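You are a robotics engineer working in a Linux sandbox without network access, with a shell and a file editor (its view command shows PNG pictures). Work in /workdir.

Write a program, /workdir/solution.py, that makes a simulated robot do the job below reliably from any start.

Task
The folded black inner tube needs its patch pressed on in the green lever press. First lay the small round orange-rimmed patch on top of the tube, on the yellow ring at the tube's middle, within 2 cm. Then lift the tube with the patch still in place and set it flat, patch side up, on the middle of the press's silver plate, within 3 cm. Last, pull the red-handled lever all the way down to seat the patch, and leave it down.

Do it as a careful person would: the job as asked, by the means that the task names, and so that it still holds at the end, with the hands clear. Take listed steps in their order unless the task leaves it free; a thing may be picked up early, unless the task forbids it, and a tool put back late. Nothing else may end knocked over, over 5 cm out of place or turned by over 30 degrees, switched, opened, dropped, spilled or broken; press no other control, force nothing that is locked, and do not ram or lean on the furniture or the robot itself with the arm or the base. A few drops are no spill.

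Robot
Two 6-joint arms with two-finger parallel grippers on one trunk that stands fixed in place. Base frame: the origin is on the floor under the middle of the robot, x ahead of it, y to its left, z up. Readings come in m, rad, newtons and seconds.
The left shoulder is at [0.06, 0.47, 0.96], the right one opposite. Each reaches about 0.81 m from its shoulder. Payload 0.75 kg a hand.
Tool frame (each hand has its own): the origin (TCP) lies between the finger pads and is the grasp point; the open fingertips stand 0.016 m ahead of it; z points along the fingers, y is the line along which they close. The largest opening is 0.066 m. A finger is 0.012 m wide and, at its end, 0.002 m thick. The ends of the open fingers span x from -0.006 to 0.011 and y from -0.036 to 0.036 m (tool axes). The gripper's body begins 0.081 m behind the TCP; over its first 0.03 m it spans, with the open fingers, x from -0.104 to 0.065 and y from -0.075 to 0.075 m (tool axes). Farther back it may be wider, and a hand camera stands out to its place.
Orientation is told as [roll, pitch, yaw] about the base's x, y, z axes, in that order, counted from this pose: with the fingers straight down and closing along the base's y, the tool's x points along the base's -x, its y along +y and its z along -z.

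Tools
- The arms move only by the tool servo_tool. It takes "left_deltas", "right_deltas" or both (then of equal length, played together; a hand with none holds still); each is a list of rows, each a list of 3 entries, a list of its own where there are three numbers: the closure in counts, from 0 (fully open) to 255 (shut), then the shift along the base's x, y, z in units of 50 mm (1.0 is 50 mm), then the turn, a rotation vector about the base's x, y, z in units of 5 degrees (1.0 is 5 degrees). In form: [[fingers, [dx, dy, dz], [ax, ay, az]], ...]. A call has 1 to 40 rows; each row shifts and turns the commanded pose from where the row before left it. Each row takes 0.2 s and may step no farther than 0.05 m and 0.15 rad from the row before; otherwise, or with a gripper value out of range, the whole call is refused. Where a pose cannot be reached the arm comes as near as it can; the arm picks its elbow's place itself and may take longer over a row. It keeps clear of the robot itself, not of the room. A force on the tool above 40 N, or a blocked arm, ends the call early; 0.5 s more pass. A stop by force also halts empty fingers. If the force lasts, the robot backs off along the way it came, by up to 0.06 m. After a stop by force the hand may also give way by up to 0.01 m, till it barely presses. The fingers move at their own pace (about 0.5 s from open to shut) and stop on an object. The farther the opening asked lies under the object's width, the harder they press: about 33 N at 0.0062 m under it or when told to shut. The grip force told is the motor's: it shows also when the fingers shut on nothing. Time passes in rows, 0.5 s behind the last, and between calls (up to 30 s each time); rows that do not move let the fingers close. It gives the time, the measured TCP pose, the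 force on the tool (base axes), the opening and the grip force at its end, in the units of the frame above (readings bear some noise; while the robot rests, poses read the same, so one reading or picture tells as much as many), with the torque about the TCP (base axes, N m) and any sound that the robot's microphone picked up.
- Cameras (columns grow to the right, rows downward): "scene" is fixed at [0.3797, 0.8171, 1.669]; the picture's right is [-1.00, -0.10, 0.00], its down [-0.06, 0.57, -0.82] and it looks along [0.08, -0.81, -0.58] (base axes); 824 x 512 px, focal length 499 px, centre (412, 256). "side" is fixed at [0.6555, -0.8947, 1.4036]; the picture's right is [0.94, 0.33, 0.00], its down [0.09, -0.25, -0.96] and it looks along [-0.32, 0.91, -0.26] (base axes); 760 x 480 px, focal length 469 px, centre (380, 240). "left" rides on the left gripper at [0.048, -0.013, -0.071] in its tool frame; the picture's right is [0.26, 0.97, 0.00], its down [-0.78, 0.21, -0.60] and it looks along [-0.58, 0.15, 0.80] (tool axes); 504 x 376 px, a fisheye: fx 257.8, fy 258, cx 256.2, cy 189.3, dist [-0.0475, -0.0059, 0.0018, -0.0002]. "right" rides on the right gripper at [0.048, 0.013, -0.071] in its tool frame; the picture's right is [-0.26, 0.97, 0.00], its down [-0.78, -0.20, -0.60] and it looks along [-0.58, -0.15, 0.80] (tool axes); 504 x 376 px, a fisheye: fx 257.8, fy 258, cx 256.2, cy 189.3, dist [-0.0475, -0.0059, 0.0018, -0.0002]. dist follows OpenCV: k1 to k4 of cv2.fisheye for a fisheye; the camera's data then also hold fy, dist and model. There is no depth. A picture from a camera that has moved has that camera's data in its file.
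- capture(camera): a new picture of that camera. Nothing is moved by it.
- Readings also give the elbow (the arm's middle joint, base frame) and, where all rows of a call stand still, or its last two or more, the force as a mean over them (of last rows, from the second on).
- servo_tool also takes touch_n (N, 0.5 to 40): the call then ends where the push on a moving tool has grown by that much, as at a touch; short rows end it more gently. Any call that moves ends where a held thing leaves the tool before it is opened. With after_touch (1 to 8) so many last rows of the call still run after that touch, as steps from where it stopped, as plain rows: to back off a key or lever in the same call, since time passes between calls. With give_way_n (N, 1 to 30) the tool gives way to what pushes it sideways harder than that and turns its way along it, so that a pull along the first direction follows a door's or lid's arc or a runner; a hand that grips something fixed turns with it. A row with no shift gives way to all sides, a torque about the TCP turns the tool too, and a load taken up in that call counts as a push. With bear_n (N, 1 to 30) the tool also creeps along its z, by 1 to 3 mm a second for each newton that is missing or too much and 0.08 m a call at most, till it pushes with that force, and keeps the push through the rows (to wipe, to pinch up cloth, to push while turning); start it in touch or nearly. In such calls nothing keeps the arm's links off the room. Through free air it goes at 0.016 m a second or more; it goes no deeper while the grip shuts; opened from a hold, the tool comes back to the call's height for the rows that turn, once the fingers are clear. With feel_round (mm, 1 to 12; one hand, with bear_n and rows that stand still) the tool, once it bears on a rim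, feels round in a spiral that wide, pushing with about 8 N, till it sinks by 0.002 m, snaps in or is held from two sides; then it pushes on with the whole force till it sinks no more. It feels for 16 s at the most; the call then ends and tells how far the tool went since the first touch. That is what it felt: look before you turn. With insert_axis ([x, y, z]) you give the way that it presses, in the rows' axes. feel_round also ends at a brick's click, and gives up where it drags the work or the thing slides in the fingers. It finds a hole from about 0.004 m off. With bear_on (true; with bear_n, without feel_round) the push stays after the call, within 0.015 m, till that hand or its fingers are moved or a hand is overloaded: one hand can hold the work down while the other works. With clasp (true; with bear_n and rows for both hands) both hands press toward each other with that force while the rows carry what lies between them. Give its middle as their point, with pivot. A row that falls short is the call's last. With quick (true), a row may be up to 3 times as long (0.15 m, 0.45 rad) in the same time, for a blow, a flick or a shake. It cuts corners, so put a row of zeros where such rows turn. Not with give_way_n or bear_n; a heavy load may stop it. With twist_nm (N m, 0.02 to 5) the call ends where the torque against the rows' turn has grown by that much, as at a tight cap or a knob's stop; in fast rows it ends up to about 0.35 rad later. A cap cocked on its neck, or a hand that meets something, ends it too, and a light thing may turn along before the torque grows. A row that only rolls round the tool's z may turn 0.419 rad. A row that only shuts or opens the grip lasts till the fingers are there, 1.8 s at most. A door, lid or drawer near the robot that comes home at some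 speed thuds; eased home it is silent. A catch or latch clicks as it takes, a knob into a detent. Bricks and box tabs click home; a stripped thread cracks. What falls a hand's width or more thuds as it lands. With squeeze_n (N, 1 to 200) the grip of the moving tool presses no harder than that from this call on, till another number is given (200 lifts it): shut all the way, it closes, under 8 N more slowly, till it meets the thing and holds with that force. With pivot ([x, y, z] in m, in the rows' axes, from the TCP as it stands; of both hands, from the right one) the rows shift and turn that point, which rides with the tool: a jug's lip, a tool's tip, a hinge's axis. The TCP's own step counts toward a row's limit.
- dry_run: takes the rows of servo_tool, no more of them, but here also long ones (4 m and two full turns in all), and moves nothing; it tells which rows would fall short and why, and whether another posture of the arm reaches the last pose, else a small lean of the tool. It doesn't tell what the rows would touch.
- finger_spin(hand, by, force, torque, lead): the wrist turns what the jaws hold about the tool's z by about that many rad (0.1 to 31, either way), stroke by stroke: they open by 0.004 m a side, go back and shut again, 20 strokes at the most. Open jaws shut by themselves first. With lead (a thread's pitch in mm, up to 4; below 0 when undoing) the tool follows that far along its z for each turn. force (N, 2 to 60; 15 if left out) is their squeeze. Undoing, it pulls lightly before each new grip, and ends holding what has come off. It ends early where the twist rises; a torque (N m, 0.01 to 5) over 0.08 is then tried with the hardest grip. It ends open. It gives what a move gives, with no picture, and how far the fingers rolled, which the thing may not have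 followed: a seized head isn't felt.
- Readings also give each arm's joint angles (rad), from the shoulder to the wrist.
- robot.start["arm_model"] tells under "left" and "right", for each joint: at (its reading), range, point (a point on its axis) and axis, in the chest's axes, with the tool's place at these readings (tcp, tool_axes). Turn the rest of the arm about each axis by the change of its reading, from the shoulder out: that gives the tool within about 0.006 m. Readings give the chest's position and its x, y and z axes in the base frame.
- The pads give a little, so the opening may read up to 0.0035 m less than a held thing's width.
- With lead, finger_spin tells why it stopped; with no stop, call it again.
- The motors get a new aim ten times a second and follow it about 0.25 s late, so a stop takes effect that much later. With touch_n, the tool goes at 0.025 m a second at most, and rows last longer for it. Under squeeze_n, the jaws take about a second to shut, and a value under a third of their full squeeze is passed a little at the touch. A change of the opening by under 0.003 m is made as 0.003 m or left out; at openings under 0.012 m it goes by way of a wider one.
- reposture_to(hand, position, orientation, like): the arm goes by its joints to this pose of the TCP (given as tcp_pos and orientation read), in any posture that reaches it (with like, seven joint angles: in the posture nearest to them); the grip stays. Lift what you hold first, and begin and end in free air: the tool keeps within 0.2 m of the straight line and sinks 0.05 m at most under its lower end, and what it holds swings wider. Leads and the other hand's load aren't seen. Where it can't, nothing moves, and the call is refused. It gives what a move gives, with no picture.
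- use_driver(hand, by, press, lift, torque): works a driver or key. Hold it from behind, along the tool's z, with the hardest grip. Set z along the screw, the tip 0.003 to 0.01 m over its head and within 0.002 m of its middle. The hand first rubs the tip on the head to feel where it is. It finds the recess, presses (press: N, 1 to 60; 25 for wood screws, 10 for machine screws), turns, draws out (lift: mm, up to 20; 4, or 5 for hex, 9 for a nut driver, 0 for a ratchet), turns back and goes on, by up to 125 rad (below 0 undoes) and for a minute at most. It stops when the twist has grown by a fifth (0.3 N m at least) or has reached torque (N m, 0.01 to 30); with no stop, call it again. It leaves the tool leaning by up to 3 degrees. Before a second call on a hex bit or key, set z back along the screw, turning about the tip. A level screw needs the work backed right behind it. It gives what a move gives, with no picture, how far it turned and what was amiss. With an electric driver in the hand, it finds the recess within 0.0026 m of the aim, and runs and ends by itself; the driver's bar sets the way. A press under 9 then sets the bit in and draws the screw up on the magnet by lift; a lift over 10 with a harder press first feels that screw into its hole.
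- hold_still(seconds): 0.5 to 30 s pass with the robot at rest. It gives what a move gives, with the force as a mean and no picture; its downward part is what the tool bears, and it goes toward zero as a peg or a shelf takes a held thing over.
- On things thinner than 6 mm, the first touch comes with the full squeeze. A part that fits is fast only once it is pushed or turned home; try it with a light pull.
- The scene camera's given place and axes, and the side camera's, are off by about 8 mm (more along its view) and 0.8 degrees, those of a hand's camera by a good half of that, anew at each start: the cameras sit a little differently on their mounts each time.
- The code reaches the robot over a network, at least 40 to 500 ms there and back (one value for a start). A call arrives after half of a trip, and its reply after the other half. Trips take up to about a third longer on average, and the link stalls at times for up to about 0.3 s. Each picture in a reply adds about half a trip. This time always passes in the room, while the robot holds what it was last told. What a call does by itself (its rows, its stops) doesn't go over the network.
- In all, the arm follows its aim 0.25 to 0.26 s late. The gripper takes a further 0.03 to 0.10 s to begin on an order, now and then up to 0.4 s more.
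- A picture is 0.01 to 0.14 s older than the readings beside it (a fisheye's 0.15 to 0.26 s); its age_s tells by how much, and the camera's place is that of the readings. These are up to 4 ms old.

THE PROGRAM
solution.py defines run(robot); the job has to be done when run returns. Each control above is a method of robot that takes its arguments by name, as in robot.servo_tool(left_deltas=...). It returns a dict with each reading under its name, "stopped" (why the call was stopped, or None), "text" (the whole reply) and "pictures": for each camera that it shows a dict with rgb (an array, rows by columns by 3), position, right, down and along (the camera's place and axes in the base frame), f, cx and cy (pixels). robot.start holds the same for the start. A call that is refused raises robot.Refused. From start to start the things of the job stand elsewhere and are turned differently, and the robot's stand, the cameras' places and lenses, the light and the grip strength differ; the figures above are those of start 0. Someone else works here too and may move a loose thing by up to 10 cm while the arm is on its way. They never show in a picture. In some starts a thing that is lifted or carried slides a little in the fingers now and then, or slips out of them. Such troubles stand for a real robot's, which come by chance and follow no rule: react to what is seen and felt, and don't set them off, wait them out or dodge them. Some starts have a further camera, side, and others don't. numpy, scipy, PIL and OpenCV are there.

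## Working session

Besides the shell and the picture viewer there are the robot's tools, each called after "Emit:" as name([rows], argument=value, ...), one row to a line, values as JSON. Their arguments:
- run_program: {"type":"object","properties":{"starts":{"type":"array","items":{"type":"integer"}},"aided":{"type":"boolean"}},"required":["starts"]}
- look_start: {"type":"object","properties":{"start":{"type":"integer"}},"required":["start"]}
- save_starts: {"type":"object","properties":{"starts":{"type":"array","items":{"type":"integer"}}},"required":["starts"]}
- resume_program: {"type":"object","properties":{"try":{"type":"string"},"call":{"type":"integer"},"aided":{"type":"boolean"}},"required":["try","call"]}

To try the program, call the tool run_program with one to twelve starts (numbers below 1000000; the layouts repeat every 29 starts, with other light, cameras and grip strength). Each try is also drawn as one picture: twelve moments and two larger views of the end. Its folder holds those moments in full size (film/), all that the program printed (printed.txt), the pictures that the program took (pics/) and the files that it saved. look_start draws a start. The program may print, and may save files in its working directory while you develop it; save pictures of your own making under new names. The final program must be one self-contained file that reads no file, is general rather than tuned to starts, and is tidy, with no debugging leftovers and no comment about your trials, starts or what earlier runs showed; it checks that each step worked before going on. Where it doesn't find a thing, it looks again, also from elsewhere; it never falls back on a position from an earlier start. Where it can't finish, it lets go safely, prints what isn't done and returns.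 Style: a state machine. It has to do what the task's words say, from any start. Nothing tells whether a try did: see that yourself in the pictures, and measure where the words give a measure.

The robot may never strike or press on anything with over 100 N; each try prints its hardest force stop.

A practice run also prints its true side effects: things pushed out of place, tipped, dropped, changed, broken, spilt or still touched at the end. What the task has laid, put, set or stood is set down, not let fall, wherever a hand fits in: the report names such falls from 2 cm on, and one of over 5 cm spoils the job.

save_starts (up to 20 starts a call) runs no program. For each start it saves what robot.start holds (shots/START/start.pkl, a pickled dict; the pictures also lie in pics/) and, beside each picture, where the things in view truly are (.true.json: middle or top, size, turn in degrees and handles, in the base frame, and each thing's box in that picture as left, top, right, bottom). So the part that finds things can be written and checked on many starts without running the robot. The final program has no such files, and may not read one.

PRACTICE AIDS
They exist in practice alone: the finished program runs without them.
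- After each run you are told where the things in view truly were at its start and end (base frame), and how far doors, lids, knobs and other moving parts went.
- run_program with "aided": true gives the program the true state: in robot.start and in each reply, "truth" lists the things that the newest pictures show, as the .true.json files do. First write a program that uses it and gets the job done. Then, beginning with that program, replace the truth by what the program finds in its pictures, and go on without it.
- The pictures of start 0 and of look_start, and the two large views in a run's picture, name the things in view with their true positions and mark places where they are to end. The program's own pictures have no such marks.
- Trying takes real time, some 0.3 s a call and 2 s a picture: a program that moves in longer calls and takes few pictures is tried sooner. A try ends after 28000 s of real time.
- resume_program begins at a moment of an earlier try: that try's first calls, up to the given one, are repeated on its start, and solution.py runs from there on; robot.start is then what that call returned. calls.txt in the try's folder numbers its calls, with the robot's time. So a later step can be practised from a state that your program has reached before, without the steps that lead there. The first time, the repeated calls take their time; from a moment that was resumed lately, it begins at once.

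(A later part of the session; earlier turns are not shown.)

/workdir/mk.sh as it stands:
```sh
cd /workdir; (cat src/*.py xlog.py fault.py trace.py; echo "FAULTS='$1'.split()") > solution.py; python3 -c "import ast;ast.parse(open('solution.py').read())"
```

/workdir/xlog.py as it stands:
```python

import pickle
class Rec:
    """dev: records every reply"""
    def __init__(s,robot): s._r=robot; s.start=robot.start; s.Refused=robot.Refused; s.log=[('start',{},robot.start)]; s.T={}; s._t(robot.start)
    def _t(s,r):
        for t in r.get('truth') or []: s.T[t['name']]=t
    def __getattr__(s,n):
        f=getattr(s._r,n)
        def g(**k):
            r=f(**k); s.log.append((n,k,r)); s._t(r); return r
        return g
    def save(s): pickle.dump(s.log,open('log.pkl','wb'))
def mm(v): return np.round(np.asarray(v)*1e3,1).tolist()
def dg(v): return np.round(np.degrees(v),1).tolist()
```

Emit:
run_program(starts=[2024,2025,2026,2027,2028,2029,2030,2031,2032,2033,2034,2035])

```text
start 2024: the program ran to its end; ended at 162 s after 99 calls; force stops 0; side effects: none; picture: runs/036_start2024/film.png
truly, at the start (base frame, m): tube patch middle [0.358, -0.155, 0.881], turned 80.0 degrees; folded inner tube middle [0.549, -0.029, 0.897], turned 90.0 degrees; vulcaniser plate top [0.44, 0.2, 0.9], turned -90.0 degrees; tube vulcaniser clamp lever middle [0.509, 0.2, 1.116], turned to 0.0 degrees (shut 0.0, open 40.0); tube vulcaniser switch middle [0.286, 0.32, 0.83], turned to 0.0 degrees (shut 0.0, open 90.0)
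truly, at the end (base frame, m): tube patch middle [0.424, 0.204, 0.909], turned 116.0 degrees; folded inner tube middle [0.425, 0.203, 0.917], turned 140.0 degrees; vulcaniser plate top [0.44, 0.2, 0.9], turned -90.0 degrees; tube vulcaniser clamp lever middle [0.48, 0.2, 1.009], turned to 38.2 degrees (shut 0.0, open 40.0); tube vulcaniser switch middle [0.286, 0.32, 0.83], turned to 0.0 degrees (shut 0.0, open 90.0)
truly, parts that move: tube vulcaniser clamp lever turns from 0 (shut) to 40 (open) degrees: 0 at the start, 0 to 38.3 on the way, 38.2 at the end; tube vulcaniser switch turns from 0 (shut) to 90 (open) degrees: 0 at the start, 0 to 0 on the way, 0 at the end
Done: the patch is on the tube, the tube is on the plate and the lever is down.

start 2025: the program ran to its end; ended at 116 s after 80 calls; force stops 1, the hardest at 40 N; side effects: none; picture: runs/036_start2025/film.png
truly, at the start (base frame, m): tube patch middle [0.48, -0.046, 0.881], turned 90.0 degrees; folded inner tube middle [0.551, 0.082, 0.897], turned 90.0 degrees; vulcaniser plate top [0.59, 0.35, 0.9], turned -90.0 degrees; tube vulcaniser clamp lever middle [0.659, 0.35, 1.116], turned to 0.0 degrees (shut 0.0, open 40.0); tube vulcaniser switch middle [0.436, 0.47, 0.83], turned to 0.0 degrees (shut 0.0, open 90.0)
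truly, at the end (base frame, m): tube patch middle [0.577, 0.352, 0.909], turned 147.0 degrees; folded inner tube middle [0.575, 0.351, 0.917], turned 141.0 degrees; vulcaniser plate top [0.59, 0.35, 0.9], turned -90.0 degrees; tube vulcaniser clamp lever middle [0.63, 0.35, 1.009], turned to 38.2 degrees (shut 0.0, open 40.0); tube vulcaniser switch middle [0.436, 0.47, 0.83], turned to 0.0 degrees (shut 0.0, open 90.0)
truly, parts that move: tube vulcaniser clamp lever turns from 0 (shut) to 40 (open) degrees: 0 at the start, 0 to 38.2 on the way, 38.2 at the end; tube vulcaniser switch turns from 0 (shut) to 90 (open) degrees: 0 at the start, 0 to 0 on the way, 0 at the end
Done: the patch is on the tube, the tube is on the plate and the lever is down.

start 2026: the program ran to its end; ended at 136 s after 85 calls; force stops 0; side effects: none; picture: runs/036_start2026/film.png
truly, at the start (base frame, m): tube patch middle [0.519, -0.124, 0.881], turned 133.0 degrees; folded inner tube middle [0.605, -0.022, 0.897], turned 90.0 degrees; vulcaniser plate top [0.59, 0.25, 0.9], turned -90.0 degrees; tube vulcaniser clamp lever middle [0.659, 0.25, 1.116], turned to 0.0 degrees (shut 0.0, open 40.0); tube vulcaniser switch middle [0.436, 0.37, 0.83], turned to 0.0 degrees (shut 0.0, open 90.0)
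truly, at the end (base frame, m): tube patch middle [0.57, 0.255, 0.909], turned 158.0 degrees; folded inner tube middle [0.574, 0.25, 0.917], turned 135.0 degrees; vulcaniser plate top [0.59, 0.25, 0.9], turned -90.0 degrees; tube vulcaniser clamp lever middle [0.63, 0.25, 1.008], turned to 38.2 degrees (shut 0.0, open 40.0); tube vulcaniser switch middle [0.436, 0.37, 0.83], turned to 0.0 degrees (shut 0.0, open 90.0)
truly, parts that move: tube vulcaniser clamp lever turns from 0 (shut) to 40 (open) degrees: 0 at the start, 0 to 38.3 on the way, 38.2 at the end; tube vulcaniser switch turns from 0 (shut) to 90 (open) degrees: 0 at the start, 0 to 0 on the way, 0 at the end
Done: the patch is on the tube, the tube is on the plate and the lever is down.

start 2027: the program ran to its end; ended at 161 s after 116 calls; force stops 1, the hardest at 40 N; side effects: none; picture: runs/036_start2027/film.png
truly, at the start (base frame, m): tube patch middle [0.536, -0.196, 0.881], turned 0.0 degrees; folded inner tube middle [0.491, -0.037, 0.897], turned 90.0 degrees; vulcaniser plate top [0.54, 0.2, 0.9], turned -90.0 degrees; tube vulcaniser clamp lever middle [0.609, 0.2, 1.116], turned to 0.0 degrees (shut 0.0, open 40.0); tube vulcaniser switch middle [0.386, 0.32, 0.83], turned to 0.0 degrees (shut 0.0, open 90.0)
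truly, at the end (base frame, m): tube patch middle [0.521, 0.201, 0.909], turned 69.0 degrees; folded inner tube middle [0.527, 0.2, 0.917], turned 151.0 degrees; vulcaniser plate top [0.54, 0.2, 0.9], turned -90.0 degrees; tube vulcaniser clamp lever middle [0.58, 0.2, 1.009], turned to 38.2 degrees (shut 0.0, open 40.0); tube vulcaniser switch middle [0.386, 0.32, 0.83], turned to 0.0 degrees (shut 0.0, open 90.0)
truly, parts that move: tube vulcaniser clamp lever turns from 0 (shut) to 40 (open) degrees: 0 at the start, 0 to 38.3 on the way, 38.2 at the end; tube vulcaniser switch turns from 0 (shut) to 90 (open) degrees: 0 at the start, 0 to 0 on the way, 0 at the end
Done: the patch is on the tube, the tube is on the plate and the lever is down.

start 2028: the program ran to its end; ended at 137 s after 85 calls; force stops 1, the hardest at 40 N; side effects: none; picture: runs/036_start2028/film.png
truly, at the start (base frame, m): tube patch middle [0.452, -0.085, 0.881], turned 99.0 degrees; folded inner tube middle [0.538, -0.048, 0.897], turned 90.0 degrees; vulcaniser plate top [0.54, 0.2, 0.9], turned -90.0 degrees; tube vulcaniser clamp lever middle [0.609, 0.2, 1.116], turned to 0.0 degrees (shut 0.0, open 40.0); tube vulcaniser switch middle [0.386, 0.32, 0.83], turned to 0.0 degrees (shut 0.0, open 90.0)
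truly, at the end (base frame, m): tube patch middle [0.522, 0.203, 0.909], turned 139.0 degrees; folded inner tube middle [0.525, 0.202, 0.917], turned 133.0 degrees; vulcaniser plate top [0.54, 0.2, 0.9], turned -90.0 degrees; tube vulcaniser clamp lever middle [0.58, 0.2, 1.009], turned to 38.2 degrees (shut 0.0, open 40.0); tube vulcaniser switch middle [0.386, 0.32, 0.83], turned to 0.0 degrees (shut 0.0, open 90.0)
truly, parts that move: tube vulcaniser clamp lever turns from 0 (shut) to 40 (open) degrees: 0 at the start, 0 to 38.3 on the way, 38.2 at the end; tube vulcaniser switch turns from 0 (shut) to 90 (open) degrees: 0 at the start, 0 to 0 on the way, 0 at the end
Done: the patch is on the tube, the tube is on the plate and the lever is down.

start 2029: the program ran to its end; ended at 286 s after 143 calls; force stops 1, the hardest at 40 N; side effects: none; picture: runs/036_start2029/film.png
truly, at the start (base frame, m): tube patch middle [0.597, -0.125, 0.881], turned 37.0 degrees; folded inner tube middle [0.616, 0.028, 0.897], turned 90.0 degrees; vulcaniser plate top [0.64, 0.25, 0.9], turned -90.0 degrees; tube vulcaniser clamp lever middle [0.709, 0.25, 1.116], turned to 0.0 degrees (shut 0.0, open 40.0); tube vulcaniser switch middle [0.486, 0.37, 0.83], turned to 0.0 degrees (shut 0.0, open 90.0)
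truly, at the end (base frame, m): tube patch middle [0.629, 0.259, 0.909], turned 105.0 degrees; folded inner tube middle [0.626, 0.258, 0.917], turned 141.0 degrees; vulcaniser plate top [0.64, 0.25, 0.9], turned -90.0 degrees; tube vulcaniser clamp lever middle [0.68, 0.25, 1.009], turned to 38.1 degrees (shut 0.0, open 40.0); tube vulcaniser switch middle [0.486, 0.37, 0.83], turned to 0.0 degrees (shut 0.0, open 90.0)
truly, parts that move: tube vulcaniser clamp lever turns from 0 (shut) to 40 (open) degrees: 0 at the start, 0 to 38.2 on the way, 38.1 at the end; tube vulcaniser switch turns from 0 (shut) to 90 (open) degrees: 0 at the start, 0 to 0 on the way, 0 at the end
Done: the patch is on the tube, the tube is on the plate and the lever is down.

start 2030: the program ran to its end; ended at 130 s after 92 calls; force stops 0; side effects: none; picture: runs/036_start2030/film.png
truly, at the start (base frame, m): tube patch middle [0.642, -0.149, 0.881], turned 62.0 degrees; folded inner tube middle [0.548, 0.008, 0.897], turned 90.0 degrees; vulcaniser plate top [0.59, 0.25, 0.9], turned -90.0 degrees; tube vulcaniser clamp lever middle [0.659, 0.25, 1.116], turned to 0.0 degrees (shut 0.0, open 40.0); tube vulcaniser switch middle [0.436, 0.37, 0.83], turned to 0.0 degrees (shut 0.0, open 90.0)
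truly, at the end (base frame, m): tube patch middle [0.57, 0.263, 0.909], turned 139.0 degrees; folded inner tube middle [0.576, 0.254, 0.917], turned 138.0 degrees; vulcaniser plate top [0.59, 0.25, 0.9], turned -90.0 degrees; tube vulcaniser clamp lever middle [0.63, 0.25, 1.008], turned to 38.2 degrees (shut 0.0, open 40.0); tube vulcaniser switch middle [0.436, 0.37, 0.83], turned to 0.0 degrees (shut 0.0, open 90.0)
truly, parts that move: tube vulcaniser clamp lever turns from 0 (shut) to 40 (open) degrees: 0 at the start, 0 to 38.4 on the way, 38.2 at the end; tube vulcaniser switch turns from 0 (shut) to 90 (open) degrees: 0 at the start, 0 to 0 on the way, 0 at the end
Done: the patch is on the tube, the tube is on the plate and the lever is down.

start 2031: the program ran to its end; ended at 131 s after 90 calls; force stops 1, the hardest at 40 N; side effects: none; picture: runs/036_start2031/film.png
truly, at the start (base frame, m): tube patch middle [0.597, -0.115, 0.881], turned -39.0 degrees; folded inner tube middle [0.568, 0.036, 0.897], turned 90.0 degrees; vulcaniser plate top [0.59, 0.25, 0.9], turned -90.0 degrees; tube vulcaniser clamp lever middle [0.659, 0.25, 1.116], turned to 0.0 degrees (shut 0.0, open 40.0); tube vulcaniser switch middle [0.436, 0.37, 0.83], turned to 0.0 degrees (shut 0.0, open 90.0)
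truly, at the end (base frame, m): tube patch middle [0.567, 0.258, 0.909], turned 27.0 degrees; folded inner tube middle [0.572, 0.251, 0.917], turned 148.0 degrees; vulcaniser plate top [0.59, 0.25, 0.9], turned -90.0 degrees; tube vulcaniser clamp lever middle [0.63, 0.25, 1.008], turned to 38.2 degrees (shut 0.0, open 40.0); tube vulcaniser switch middle [0.436, 0.37, 0.83], turned to 0.0 degrees (shut 0.0, open 90.0)
truly, parts that move: tube vulcaniser clamp lever turns from 0 (shut) to 40 (open) degrees: 0 at the start, 0 to 38.3 on the way, 38.2 at the end; tube vulcaniser switch turns from 0 (shut) to 90 (open) degrees: 0 at the start, 0 to 0 on the way, 0 at the end
Done: the patch is on the tube, the tube is on the plate and the lever is down.

start 2032: the program ran to its end; ended at 206 s after 131 calls; force stops 1, the hardest at 40 N; side effects: none; picture: runs/036_start2032/film.png
truly, at the start (base frame, m): tube patch middle [0.554, -0.091, 0.881], turned 75.0 degrees; folded inner tube middle [0.571, 0.092, 0.897], turned 90.0 degrees; vulcaniser plate top [0.64, 0.3, 0.9], turned -90.0 degrees; tube vulcaniser clamp lever middle [0.709, 0.3, 1.116], turned to 0.0 degrees (shut 0.0, open 40.0); tube vulcaniser switch middle [0.486, 0.42, 0.83], turned to 0.0 degrees (shut 0.0, open 90.0)
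truly, at the end (base frame, m): tube patch middle [0.626, 0.304, 0.909], turned 143.0 degrees; folded inner tube middle [0.625, 0.301, 0.917], turned 135.0 degrees; vulcaniser plate top [0.64, 0.3, 0.9], turned -90.0 degrees; tube vulcaniser clamp lever middle [0.68, 0.3, 1.009], turned to 38.2 degrees (shut 0.0, open 40.0); tube vulcaniser switch middle [0.486, 0.42, 0.83], turned to 0.0 degrees (shut 0.0, open 90.0)
truly, parts that move: tube vulcaniser clamp lever turns from 0 (shut) to 40 (open) degrees: 0 at the start, 0 to 38.3 on the way, 38.2 at the end; tube vulcaniser switch turns from 0 (shut) to 90 (open) degrees: 0 at the start, 0 to 0 on the way, 0 at the end
Done: the patch is on the tube, the tube is on the plate and the lever is down.

start 2033: the program ran to its end; ended at 138 s after 91 calls; force stops 1, the hardest at 40 N; side effects: none; picture: runs/036_start2033/film.png
truly, at the start (base frame, m): tube patch middle [0.321, -0.095, 0.881], turned -22.0 degrees; folded inner tube middle [0.479, -0.08, 0.897], turned 90.0 degrees; vulcaniser plate top [0.44, 0.2, 0.9], turned -90.0 degrees; tube vulcaniser clamp lever middle [0.509, 0.2, 1.116], turned to 0.0 degrees (shut 0.0, open 40.0); tube vulcaniser switch middle [0.286, 0.32, 0.83], turned to 0.0 degrees (shut 0.0, open 90.0)
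truly, at the end (base frame, m): tube patch middle [0.423, 0.201, 0.909], turned 5.0 degrees; folded inner tube middle [0.427, 0.202, 0.917], turned 126.0 degrees; vulcaniser plate top [0.44, 0.2, 0.9], turned -90.0 degrees; tube vulcaniser clamp lever middle [0.48, 0.2, 1.009], turned to 38.2 degrees (shut 0.0, open 40.0); tube vulcaniser switch middle [0.286, 0.32, 0.83], turned to 0.0 degrees (shut 0.0, open 90.0)
truly, parts that move: tube vulcaniser clamp lever turns from 0 (shut) to 40 (open) degrees: 0 at the start, 0 to 38.3 on the way, 38.2 at the end; tube vulcaniser switch turns from 0 (shut) to 90 (open) degrees: 0 at the start, 0 to 0 on the way, 0 at the end
Done: the patch is on the tube, the tube is on the plate and the lever is down.

start 2034: the program ran to its end; ended at 131 s after 84 calls; force stops 1, the hardest at 40 N; side effects: none; picture: runs/036_start2034/film.png
truly, at the start (base frame, m): tube patch middle [0.602, -0.054, 0.881], turned 173.0 degrees; folded inner tube middle [0.485, -0.008, 0.897], turned 90.0 degrees; vulcaniser plate top [0.54, 0.2, 0.9], turned -90.0 degrees; tube vulcaniser clamp lever middle [0.609, 0.2, 1.116], turned to 0.0 degrees (shut 0.0, open 40.0); tube vulcaniser switch middle [0.386, 0.32, 0.83], turned to 0.0 degrees (shut 0.0, open 90.0)
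truly, at the end (base frame, m): tube patch middle [0.519, 0.201, 0.909], turned -129.0 degrees; folded inner tube middle [0.521, 0.201, 0.917], turned 137.0 degrees; vulcaniser plate top [0.54, 0.2, 0.9], turned -90.0 degrees; tube vulcaniser clamp lever middle [0.58, 0.2, 1.008], turned to 38.2 degrees (shut 0.0, open 40.0); tube vulcaniser switch middle [0.386, 0.32, 0.83], turned to 0.0 degrees (shut 0.0, open 90.0)
truly, parts that move: tube vulcaniser clamp lever turns from 0 (shut) to 40 (open) degrees: 0 at the start, 0 to 38.3 on the way, 38.2 at the end; tube vulcaniser switch turns from 0 (shut) to 90 (open) degrees: 0 at the start, 0 to 0 on the way, 0 at the end
Done: the patch is on the tube, the tube is on the plate and the lever is down.

start 2035: the program ran to its end; ended at 144 s after 88 calls; force stops 1, the hardest at 40 N; side effects: none; picture: runs/036_start2035/film.png
truly, at the start (base frame, m): tube patch middle [0.486, -0.021, 0.881], turned -79.0 degrees; folded inner tube middle [0.563, -0.001, 0.897], turned 90.0 degrees; vulcaniser plate top [0.59, 0.25, 0.9], turned -90.0 degrees; tube vulcaniser clamp lever middle [0.659, 0.25, 1.116], turned to 0.0 degrees (shut 0.0, open 40.0); tube vulcaniser switch middle [0.436, 0.37, 0.83], turned to 0.0 degrees (shut 0.0, open 90.0)
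truly, at the end (base frame, m): tube patch middle [0.58, 0.26, 0.909], turned -12.0 degrees; folded inner tube middle [0.579, 0.257, 0.917], turned 139.0 degrees; vulcaniser plate top [0.59, 0.25, 0.9], turned -90.0 degrees; tube vulcaniser clamp lever middle [0.63, 0.25, 1.009], turned to 38.1 degrees (shut 0.0, open 40.0); tube vulcaniser switch middle [0.436, 0.37, 0.83], turned to 0.0 degrees (shut 0.0, open 90.0)
truly, parts that move: tube vulcaniser clamp lever turns from 0 (shut) to 40 (open) degrees: 0 at the start, 0 to 38.2 on the way, 38.1 at the end; tube vulcaniser switch turns from 0 (shut) to 90 (open) degrees: 0 at the start, 0 to 0 on the way, 0 at the end
Done: the patch is on the tube, the tube is on the plate and the lever is down.
```

View /workdir/runs/036_start2029/film.png

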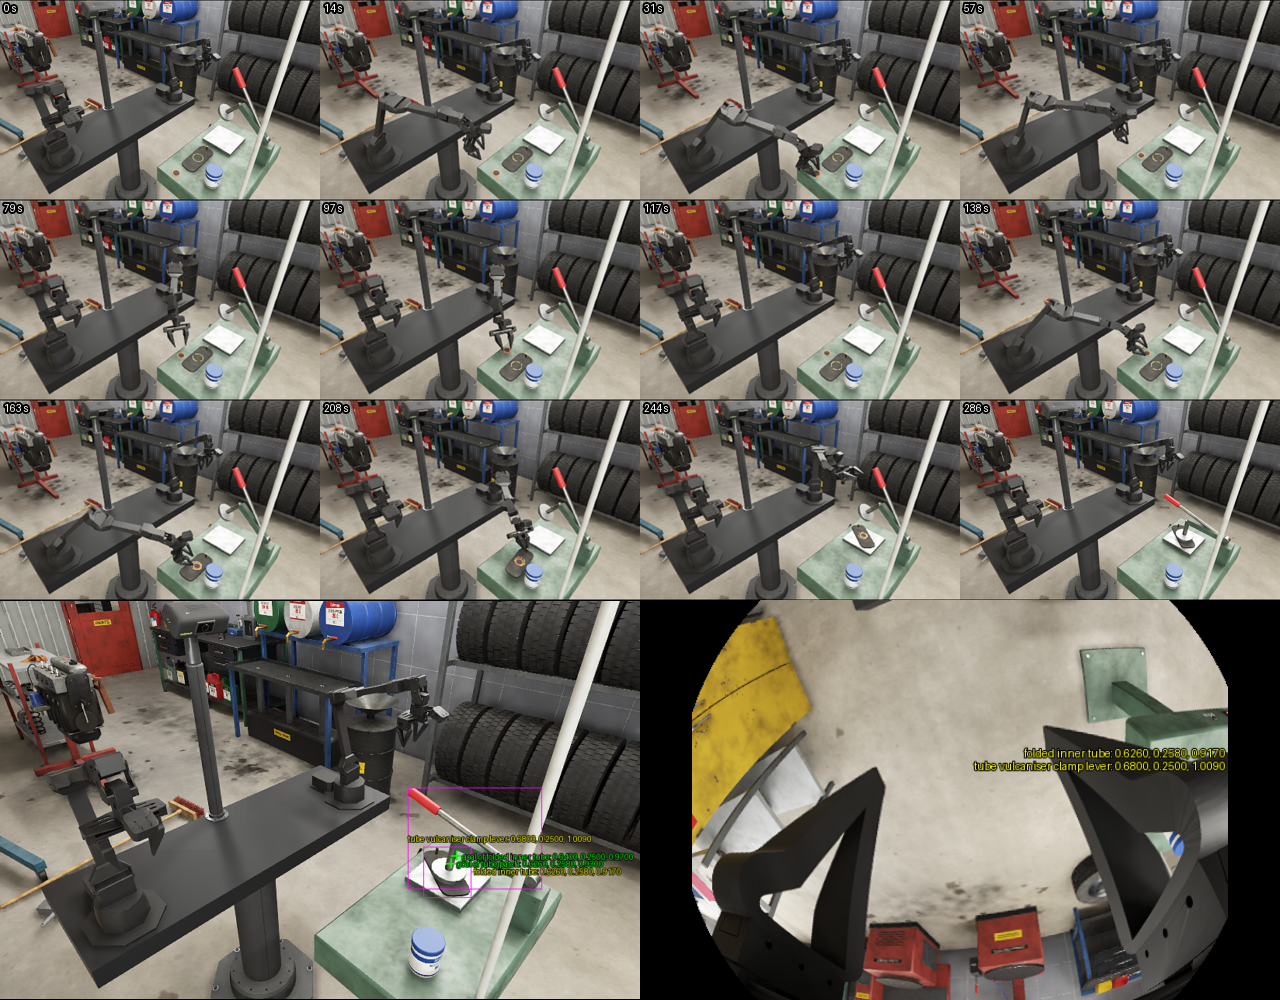

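```bash
cd /workdir && ls runs/036_start2029 runs/036_start2029/pics | head -150 | tr '\n' ' '; echo; awk '{printf "%s:%s:%s ", $1,$2,substr($4,1,1)}' runs/036_start2029/calls.txt; echo; cat runs/036_start2029/printed.txt; f=$(ls runs/036_start2029/pics/*.json | sed -n 8p); cat $f; cat lk2.py; cat trace.py
```

```text
runs/036_start2029: calls.txt film film.png pics printed.txt solution.py  runs/036_start2029/pics: 000_left.json 000_left.png 000_right.json 000_right.png 000_scene.json 000_scene.png 000_side.json 000_side.png 001_scene.json 001_scene.png 004_right.json 004_right.png 006_right.json 006_right.png 011_right.json 011_right.png 013_right.json 013_right.png 016_right.json 016_right.png 018_right.json 018_right.png 023_right.json 023_right.png 026_right.json 026_right.png 028_right.json 028_right.png 031_right.json 031_right.png 038_right.json 038_right.png 042_left.json 042_left.png 045_left.json 045_left.png 049_left.json 049_left.png 051_left.json 051_left.png 054_left.json 054_left.png 056_left.json 056_left.png 061_left.json 061_left.png 064_left.json 064_left.png 066_left.json 066_left.png 073_left.json 073_left.png 078_right.json 078_right.png 080_right.json 080_right.png 084_right.json 084_right.png 086_right.json 086_right.png 088_right.json 088_right.png 091_right.json 091_right.png 096_right.json 096_right.png 098_right.json 098_right.png 101_right.json 101_right.png 103_right.json 103_right.png 110_right.json 110_right.png 114_left.json 114_left.png 116_left.json 116_left.png 120_left.json 120_left.png 122_left.json 122_left.png 125_left.json 125_left.png 127_left.json 127_left.png 129_left.json 129_left.png 132_left.json 132_left.png 135_left.json 135_left.png 137_left.json 137_left.png 139_left.json 139_left.png 142_left.json 142_left.png 144_left.json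 144_left.png 146_left.json 146_left.png 152_left.json 152_left.png 155_left.json 155_left.png 157_left.json 157_left.png 175_left.json 175_left.png 
1:0.5:c 2:8.4:s 3:8.9:c 4:12.9:s 5:13.5:c 6:18.9:s 7:20.2:s 8:20.7:c 9:22.8:s 10:23.4:c 11:25.4:s 12:25.9:c 13:28.0:s 14:28.5:c 15:31.2:s 16:33.2:s 17:34.8:s 18:35.4:c 19:39.2:s 20:39.7:c 21:43.1:s 22:43.6:c 23:46.5:s 24:47.0:c 25:49.4:s 26:51.6:s 27:54.4:s 28:56.8:s 29:57.4:c 30:64.3:s 31:68.5:s 32:69.0:c 33:73.5:s 34:74.0:c 35:77.8:s 36:79.0:s 37:79.5:c 38:81.7:s 39:82.2:c 40:84.1:s 41:84.6:c 42:86.6:s 43:87.2:c 44:90.0:s 45:92.0:s 46:93.6:s 47:94.2:c 48:96.9:s 49:97.4:c 50:100.2:s 51:100.7:c 52:103.1:s 53:105.3:s 54:107.0:s 55:109.6:s 56:110.0:c 57:117.1:s 58:123.3:s 59:123.8:c 60:126.6:s 61:127.2:c 62:130.9:s 63:132.3:s 64:132.9:c 65:135.1:s 66:135.6:c 67:137.6:s 68:138.1:c 69:140.1:s 70:140.6:c 71:143.4:s 72:145.4:s 73:147.1:s 74:147.6:c 75:150.9:s 76:151.5:c 77:155.3:s 78:155.8:c 79:158.2:s 80:158.7:c 81:161.2:s 82:163.5:s 83:165.2:s 84:167.2:s 85:170.1:s 86:170.7:c 87:176.9:s 88:181.1:s 89:181.6:c 90:186.2:s 91:186.7:c 92:190.2:s 93:191.6:s 94:192.1:c 95:194.6:s 96:195.1:c 97:197.5:s 98:198.0:c 99:200.2:s 100:200.7:c 101:202.8:s 102:203.3:c 103:205.9:s 104:207.6:s 105:208.1:c 106:211.7:s 107:212.2:c 108:215.3:s 109:215.8:c 110:218.9:s 111:219.4:c 112:222.5:s 113:223.1:c 114:225.4:s 115:225.9:c 116:228.2:s 117:228.7:c 118:231.1:s 119:233.3:s 120:234.8:s 121:238.4:s 122:238.9:c 123:243.8:s 124:244.3:c 125:247.0:s 126:247.6:c 127:250.5:s 128:252.0:s 129:254.2:s 130:256.4:s 131:258.6:s 132:260.8:s 133:263.1:s 134:265.3:s 135:267.5:s 136:269.4:s 137:271.0:s 138:272.7:s 139:274.6:s 140:276.1:s 141:279.3:s 142:279.9:c 143:285.3:s 
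Done: the patch is on the tube, the tube is on the plate and the lever is down.
{"position": [0.4899, -0.1492, 0.9698], "right": [-0.098, 0.9848, 0.1435], "down": [0.3069, -0.1073, 0.9457], "along": [0.9467, 0.1368, -0.2917], "f": 257.8, "cx": 256.2, "cy": 189.3, "fy": 258.0, "dist": [-0.0475, -0.0059, 0.0018, -0.0002], "model": "fisheye", "age_s": 0.179}from nv import *
# usage: lk2.py cols scale name RUN:idx,idx ...   (guess in yellow, raw fit by edge agreement)
cols=int(sys.argv[1]); k=float(sys.argv[2]); name=sys.argv[3]; ims=[]
M={'press':plate_model,'tube':tube_model,'patch':patch_model}
for a in sys.argv[4:]:
    run,idx=a.split(':'); idx=[int(i) for i in idx.split(',')]
    for n in notes(run,name):
        if n['idx'] not in idx: continue
        v=n['view']; items=[(n['guess'],M[name],(255,255,0))]
        if n['ok']: items.append((v.camera@n['cam2'].inverse()@n['res'],M[name],None))
        im=full(v,items,'%s %d %s'%(run[-2:],n['idx'],n['ok']),k); im=(255*(im/255.)**.75).astype(np.uint8)
        ims.append(cv2.resize(im,(int(504*k),int(376*k)),interpolation=cv2.INTER_AREA))
show(ims,cols)

# ---- dev only
import time as _time
_run=run
def run(robot):
    rec=Rec(robot); job=Job(rec); rec.notes=[]
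    N={'patch':'tube patch','tube':'folded inner tube','press':'vulcaniser plate'}
    def tnow():
        for n,k,r in reversed(rec.log):
            if 't' in r: return r['t']
    def say(*a): print('%3d %5.1f'%(len(rec.log)-1,tnow()),*a,file=OUT); 
    OUT=open('trace.txt','w'); brief=[]
    def wrapstate(name):
        f=getattr(Job,name)
        def g(self):
            x=''
            if name in('pick','carry') and self.plan: x='%s %s tilt %d az %d cost %.2f %s'%(self.load.name,self.arm.side,round(np.degrees(self.plan.approach[1])),np.degrees(self.plan.approach[0]),self.plan.cost,'RELAY' if self.plan.relay else '')
            if name=='withdraw': x='w %.1f'%(self.arm.opening*1e3)
            if name=='release_lever': x='angle %.1f'%np.degrees(self.world.lever)
            if name not in ('decide',):
                say(name.upper(),x)
                brief.append(name+('(%s %s %d%s)'%(self.load.name,self.arm.side[0],round(np.degrees(self.plan.approach[1])),' R'*self.plan.relay) if name=='pick' else '(%.0f)'%(self.arm.opening*1e3) if name=='withdraw' else '(%.0f)'%np.degrees(self.world.lever) if name=='release_lever' else ''))
            try: return f(self)
            except Stopped as e: say('  STOPPED',str(e)[:90]); brief.append('STOP'); raise
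        g.__name__=name; setattr(Job,name,g)
    for n in 'survey search_press search_bench decide inspect pick lift abandon_grasp put_down carry set_down withdraw recover grip_lever pull_lever release_lever check_lever look_again check_tube finish'.split(): wrapstate(n)
    _s=World.sight
    def sight(self,thing,view,arm=None):
        guess=thing.pose; cam=view.camera; ok=_s(self,thing,view,arm)
        rec.notes.append((len(rec.log)-1,thing.name,ok,guess and (guess.pos,guess.rot),(cam.pos,cam.rot),(view.camera.pos,view.camera.rot),ok and (thing.pose.pos,thing.pose.rot),np.packbits(view.blind>0)))
        if thing.name=='tub':
            if ok and guess and flat(guess.pos-thing.pose.pos)>.025: say('   tub moved',mm(thing.pose.pos-guess.pos))
            return ok
        x=''
        if ok:
            t=rec.T.get(N.get(thing.name)); pl=rec.T.get(N['press'])
            if t and pl and thing is not self.press: x='err %s'%mm(self.press.pose.local(thing.pose.pos)[:2]-np.array(t['centre'])[:2]+pl['top'][:2])
            if arm:
                x+=' cam %s'%(np.round((view.camera.pos-cam.pos)*1e3).tolist())
                if thing.pose.tilt>1e-3: x+=' ASKEW %.1f'%np.degrees(thing.pose.tilt)
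                if thing is job.load and flat(arm.pose.pos-thing.pose.at(thing.grip))<.07:
                    F=Pose.level(thing.pose.at(thing.grip),azimuth_of(arm.pose)); x+=' tip %s roll %.1f'%(mm(F.local(arm.pose.at(TIP))),np.degrees(arm.pose.rot[2,1]))
        if job.hold and arm:
            h=arm.pose@job.hold; x+=' held-goal %s tilt %.1f w %.1f'%(mm(h.pos-job.destination()) if thing.pose else '',np.degrees(h.tilt),arm.opening*1e3)
            t=rec.T.get(N[job.load.name])
            if t: x+=' z %.3f true %s %s'%(h.pos[2]-job.load.rise,t['foot_top_z'][0],t['tilt'])
        say('   saw' if ok else '   no',thing.name,x)
        return ok
    World.sight=sight
    _h=Job.sight_handle
    def sh(self):
        was=self.world.lever; r=_h(self)
        if was>0: brief.append('H%s'%('-' if r is None else '%.1f'%np.degrees(lever_angle_of((r-self.hinge)@self.world.press.pose.rot))))
        say('   handle',r is not None and mm(r-handle_pose(self.world.press.pose,was).pos)); return r
    Job.sight_handle=sh
    inject(job,brief)
    _f=Arm.follow; MISS=[]
    def follow(self,path,speed):
        d=np.linalg.norm(path[-1].pos-self.pose.pos); _f(self,path,speed); MISS.append((speed,d,*(self.pose.pos-path[-1].pos)))
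    Arm.follow=follow
    _l=TubeWatch.level_hold
    def level_hold(self,view,tool):
        r=_l(self,view,tool); h=tool@job.hold; t=rec.T.get(N['tube']); pl=rec.T.get(N['press'])
        x='held-goal %s z %.3f tilt %.1f w %.1f'%(mm(h.pos-job.destination()),h.pos[2]-TUBE_THICK,np.degrees(h.tilt),job.arm.opening*1e3)
        if t and pl: x+=' err %s true %s %s'%(mm(job.world.press.pose.local(h.pos)[:2]-np.array(t['centre'])[:2]+pl['top'][:2]),t['foot_top_z'][0],t['tilt'])
        if r is None: brief.append('SAG')
        say('   watch','SAG' if r is None else 'swing %.1f'%np.degrees((self.hold.inverse()@r).yaw),x); return r
    TubeWatch.level_hold=level_hold
    def creep():
        out=[]
        for s in (0,6,12):
            if s: rec.hold_still(seconds=s)
            rec.capture(camera='scene'); T=rec.T; c=T['vulcaniser plate']['top']
            out.append(' '.join('%d,%d'%tuple(round((T[n]['centre'][i]-c[i])*1e3) for i in (0,1)) for n in ('tube patch','folded inner tube')))
        print('CREEP',' | '.join(out))
    _g=Job.pull_lever
    def pull_lever(self):
        T=rec.T
        if T: c=T['vulcaniser plate']['top']; brief.append('[%s]'%' '.join('%d,%d'%tuple(round((T[n]['centre'][i]-c[i])*1e3) for i in (0,1)) for n in ('tube patch','folded inner tube')))
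        return _g(self)
    Job.pull_lever=pull_lever
    try:
        job.run()
        if rec.T: creep()
    finally:
        w=job.world; print(' '.join(b for b in brief if b not in 'survey inspect lift carry set_down grip_lever pull_lever check_lever finish'.split()))
        if not w.missing(): print('t %.0f believed misses'%tnow(),mm(flat(w.patch.pose.pos-w.goal(w.patch))),mm(flat(w.tube.pose.pos-w.goal(w.tube))),'mounts',[a.mount is not None for a in job.arms])
        OUT.close(); pickle.dump(MISS,open('miss.pkl','wb')); rec.save(); pickle.dump(rec.notes,open('notes.pkl','wb'))
```

```bash
cd /workdir && sh mk.sh "" && python3 -c "print([28+29*k for k in range(104,116)])"
```

```text
[3044, 3073, 3102, 3131, 3160, 3189, 3218, 3247, 3276, 3305, 3334, 3363]
```

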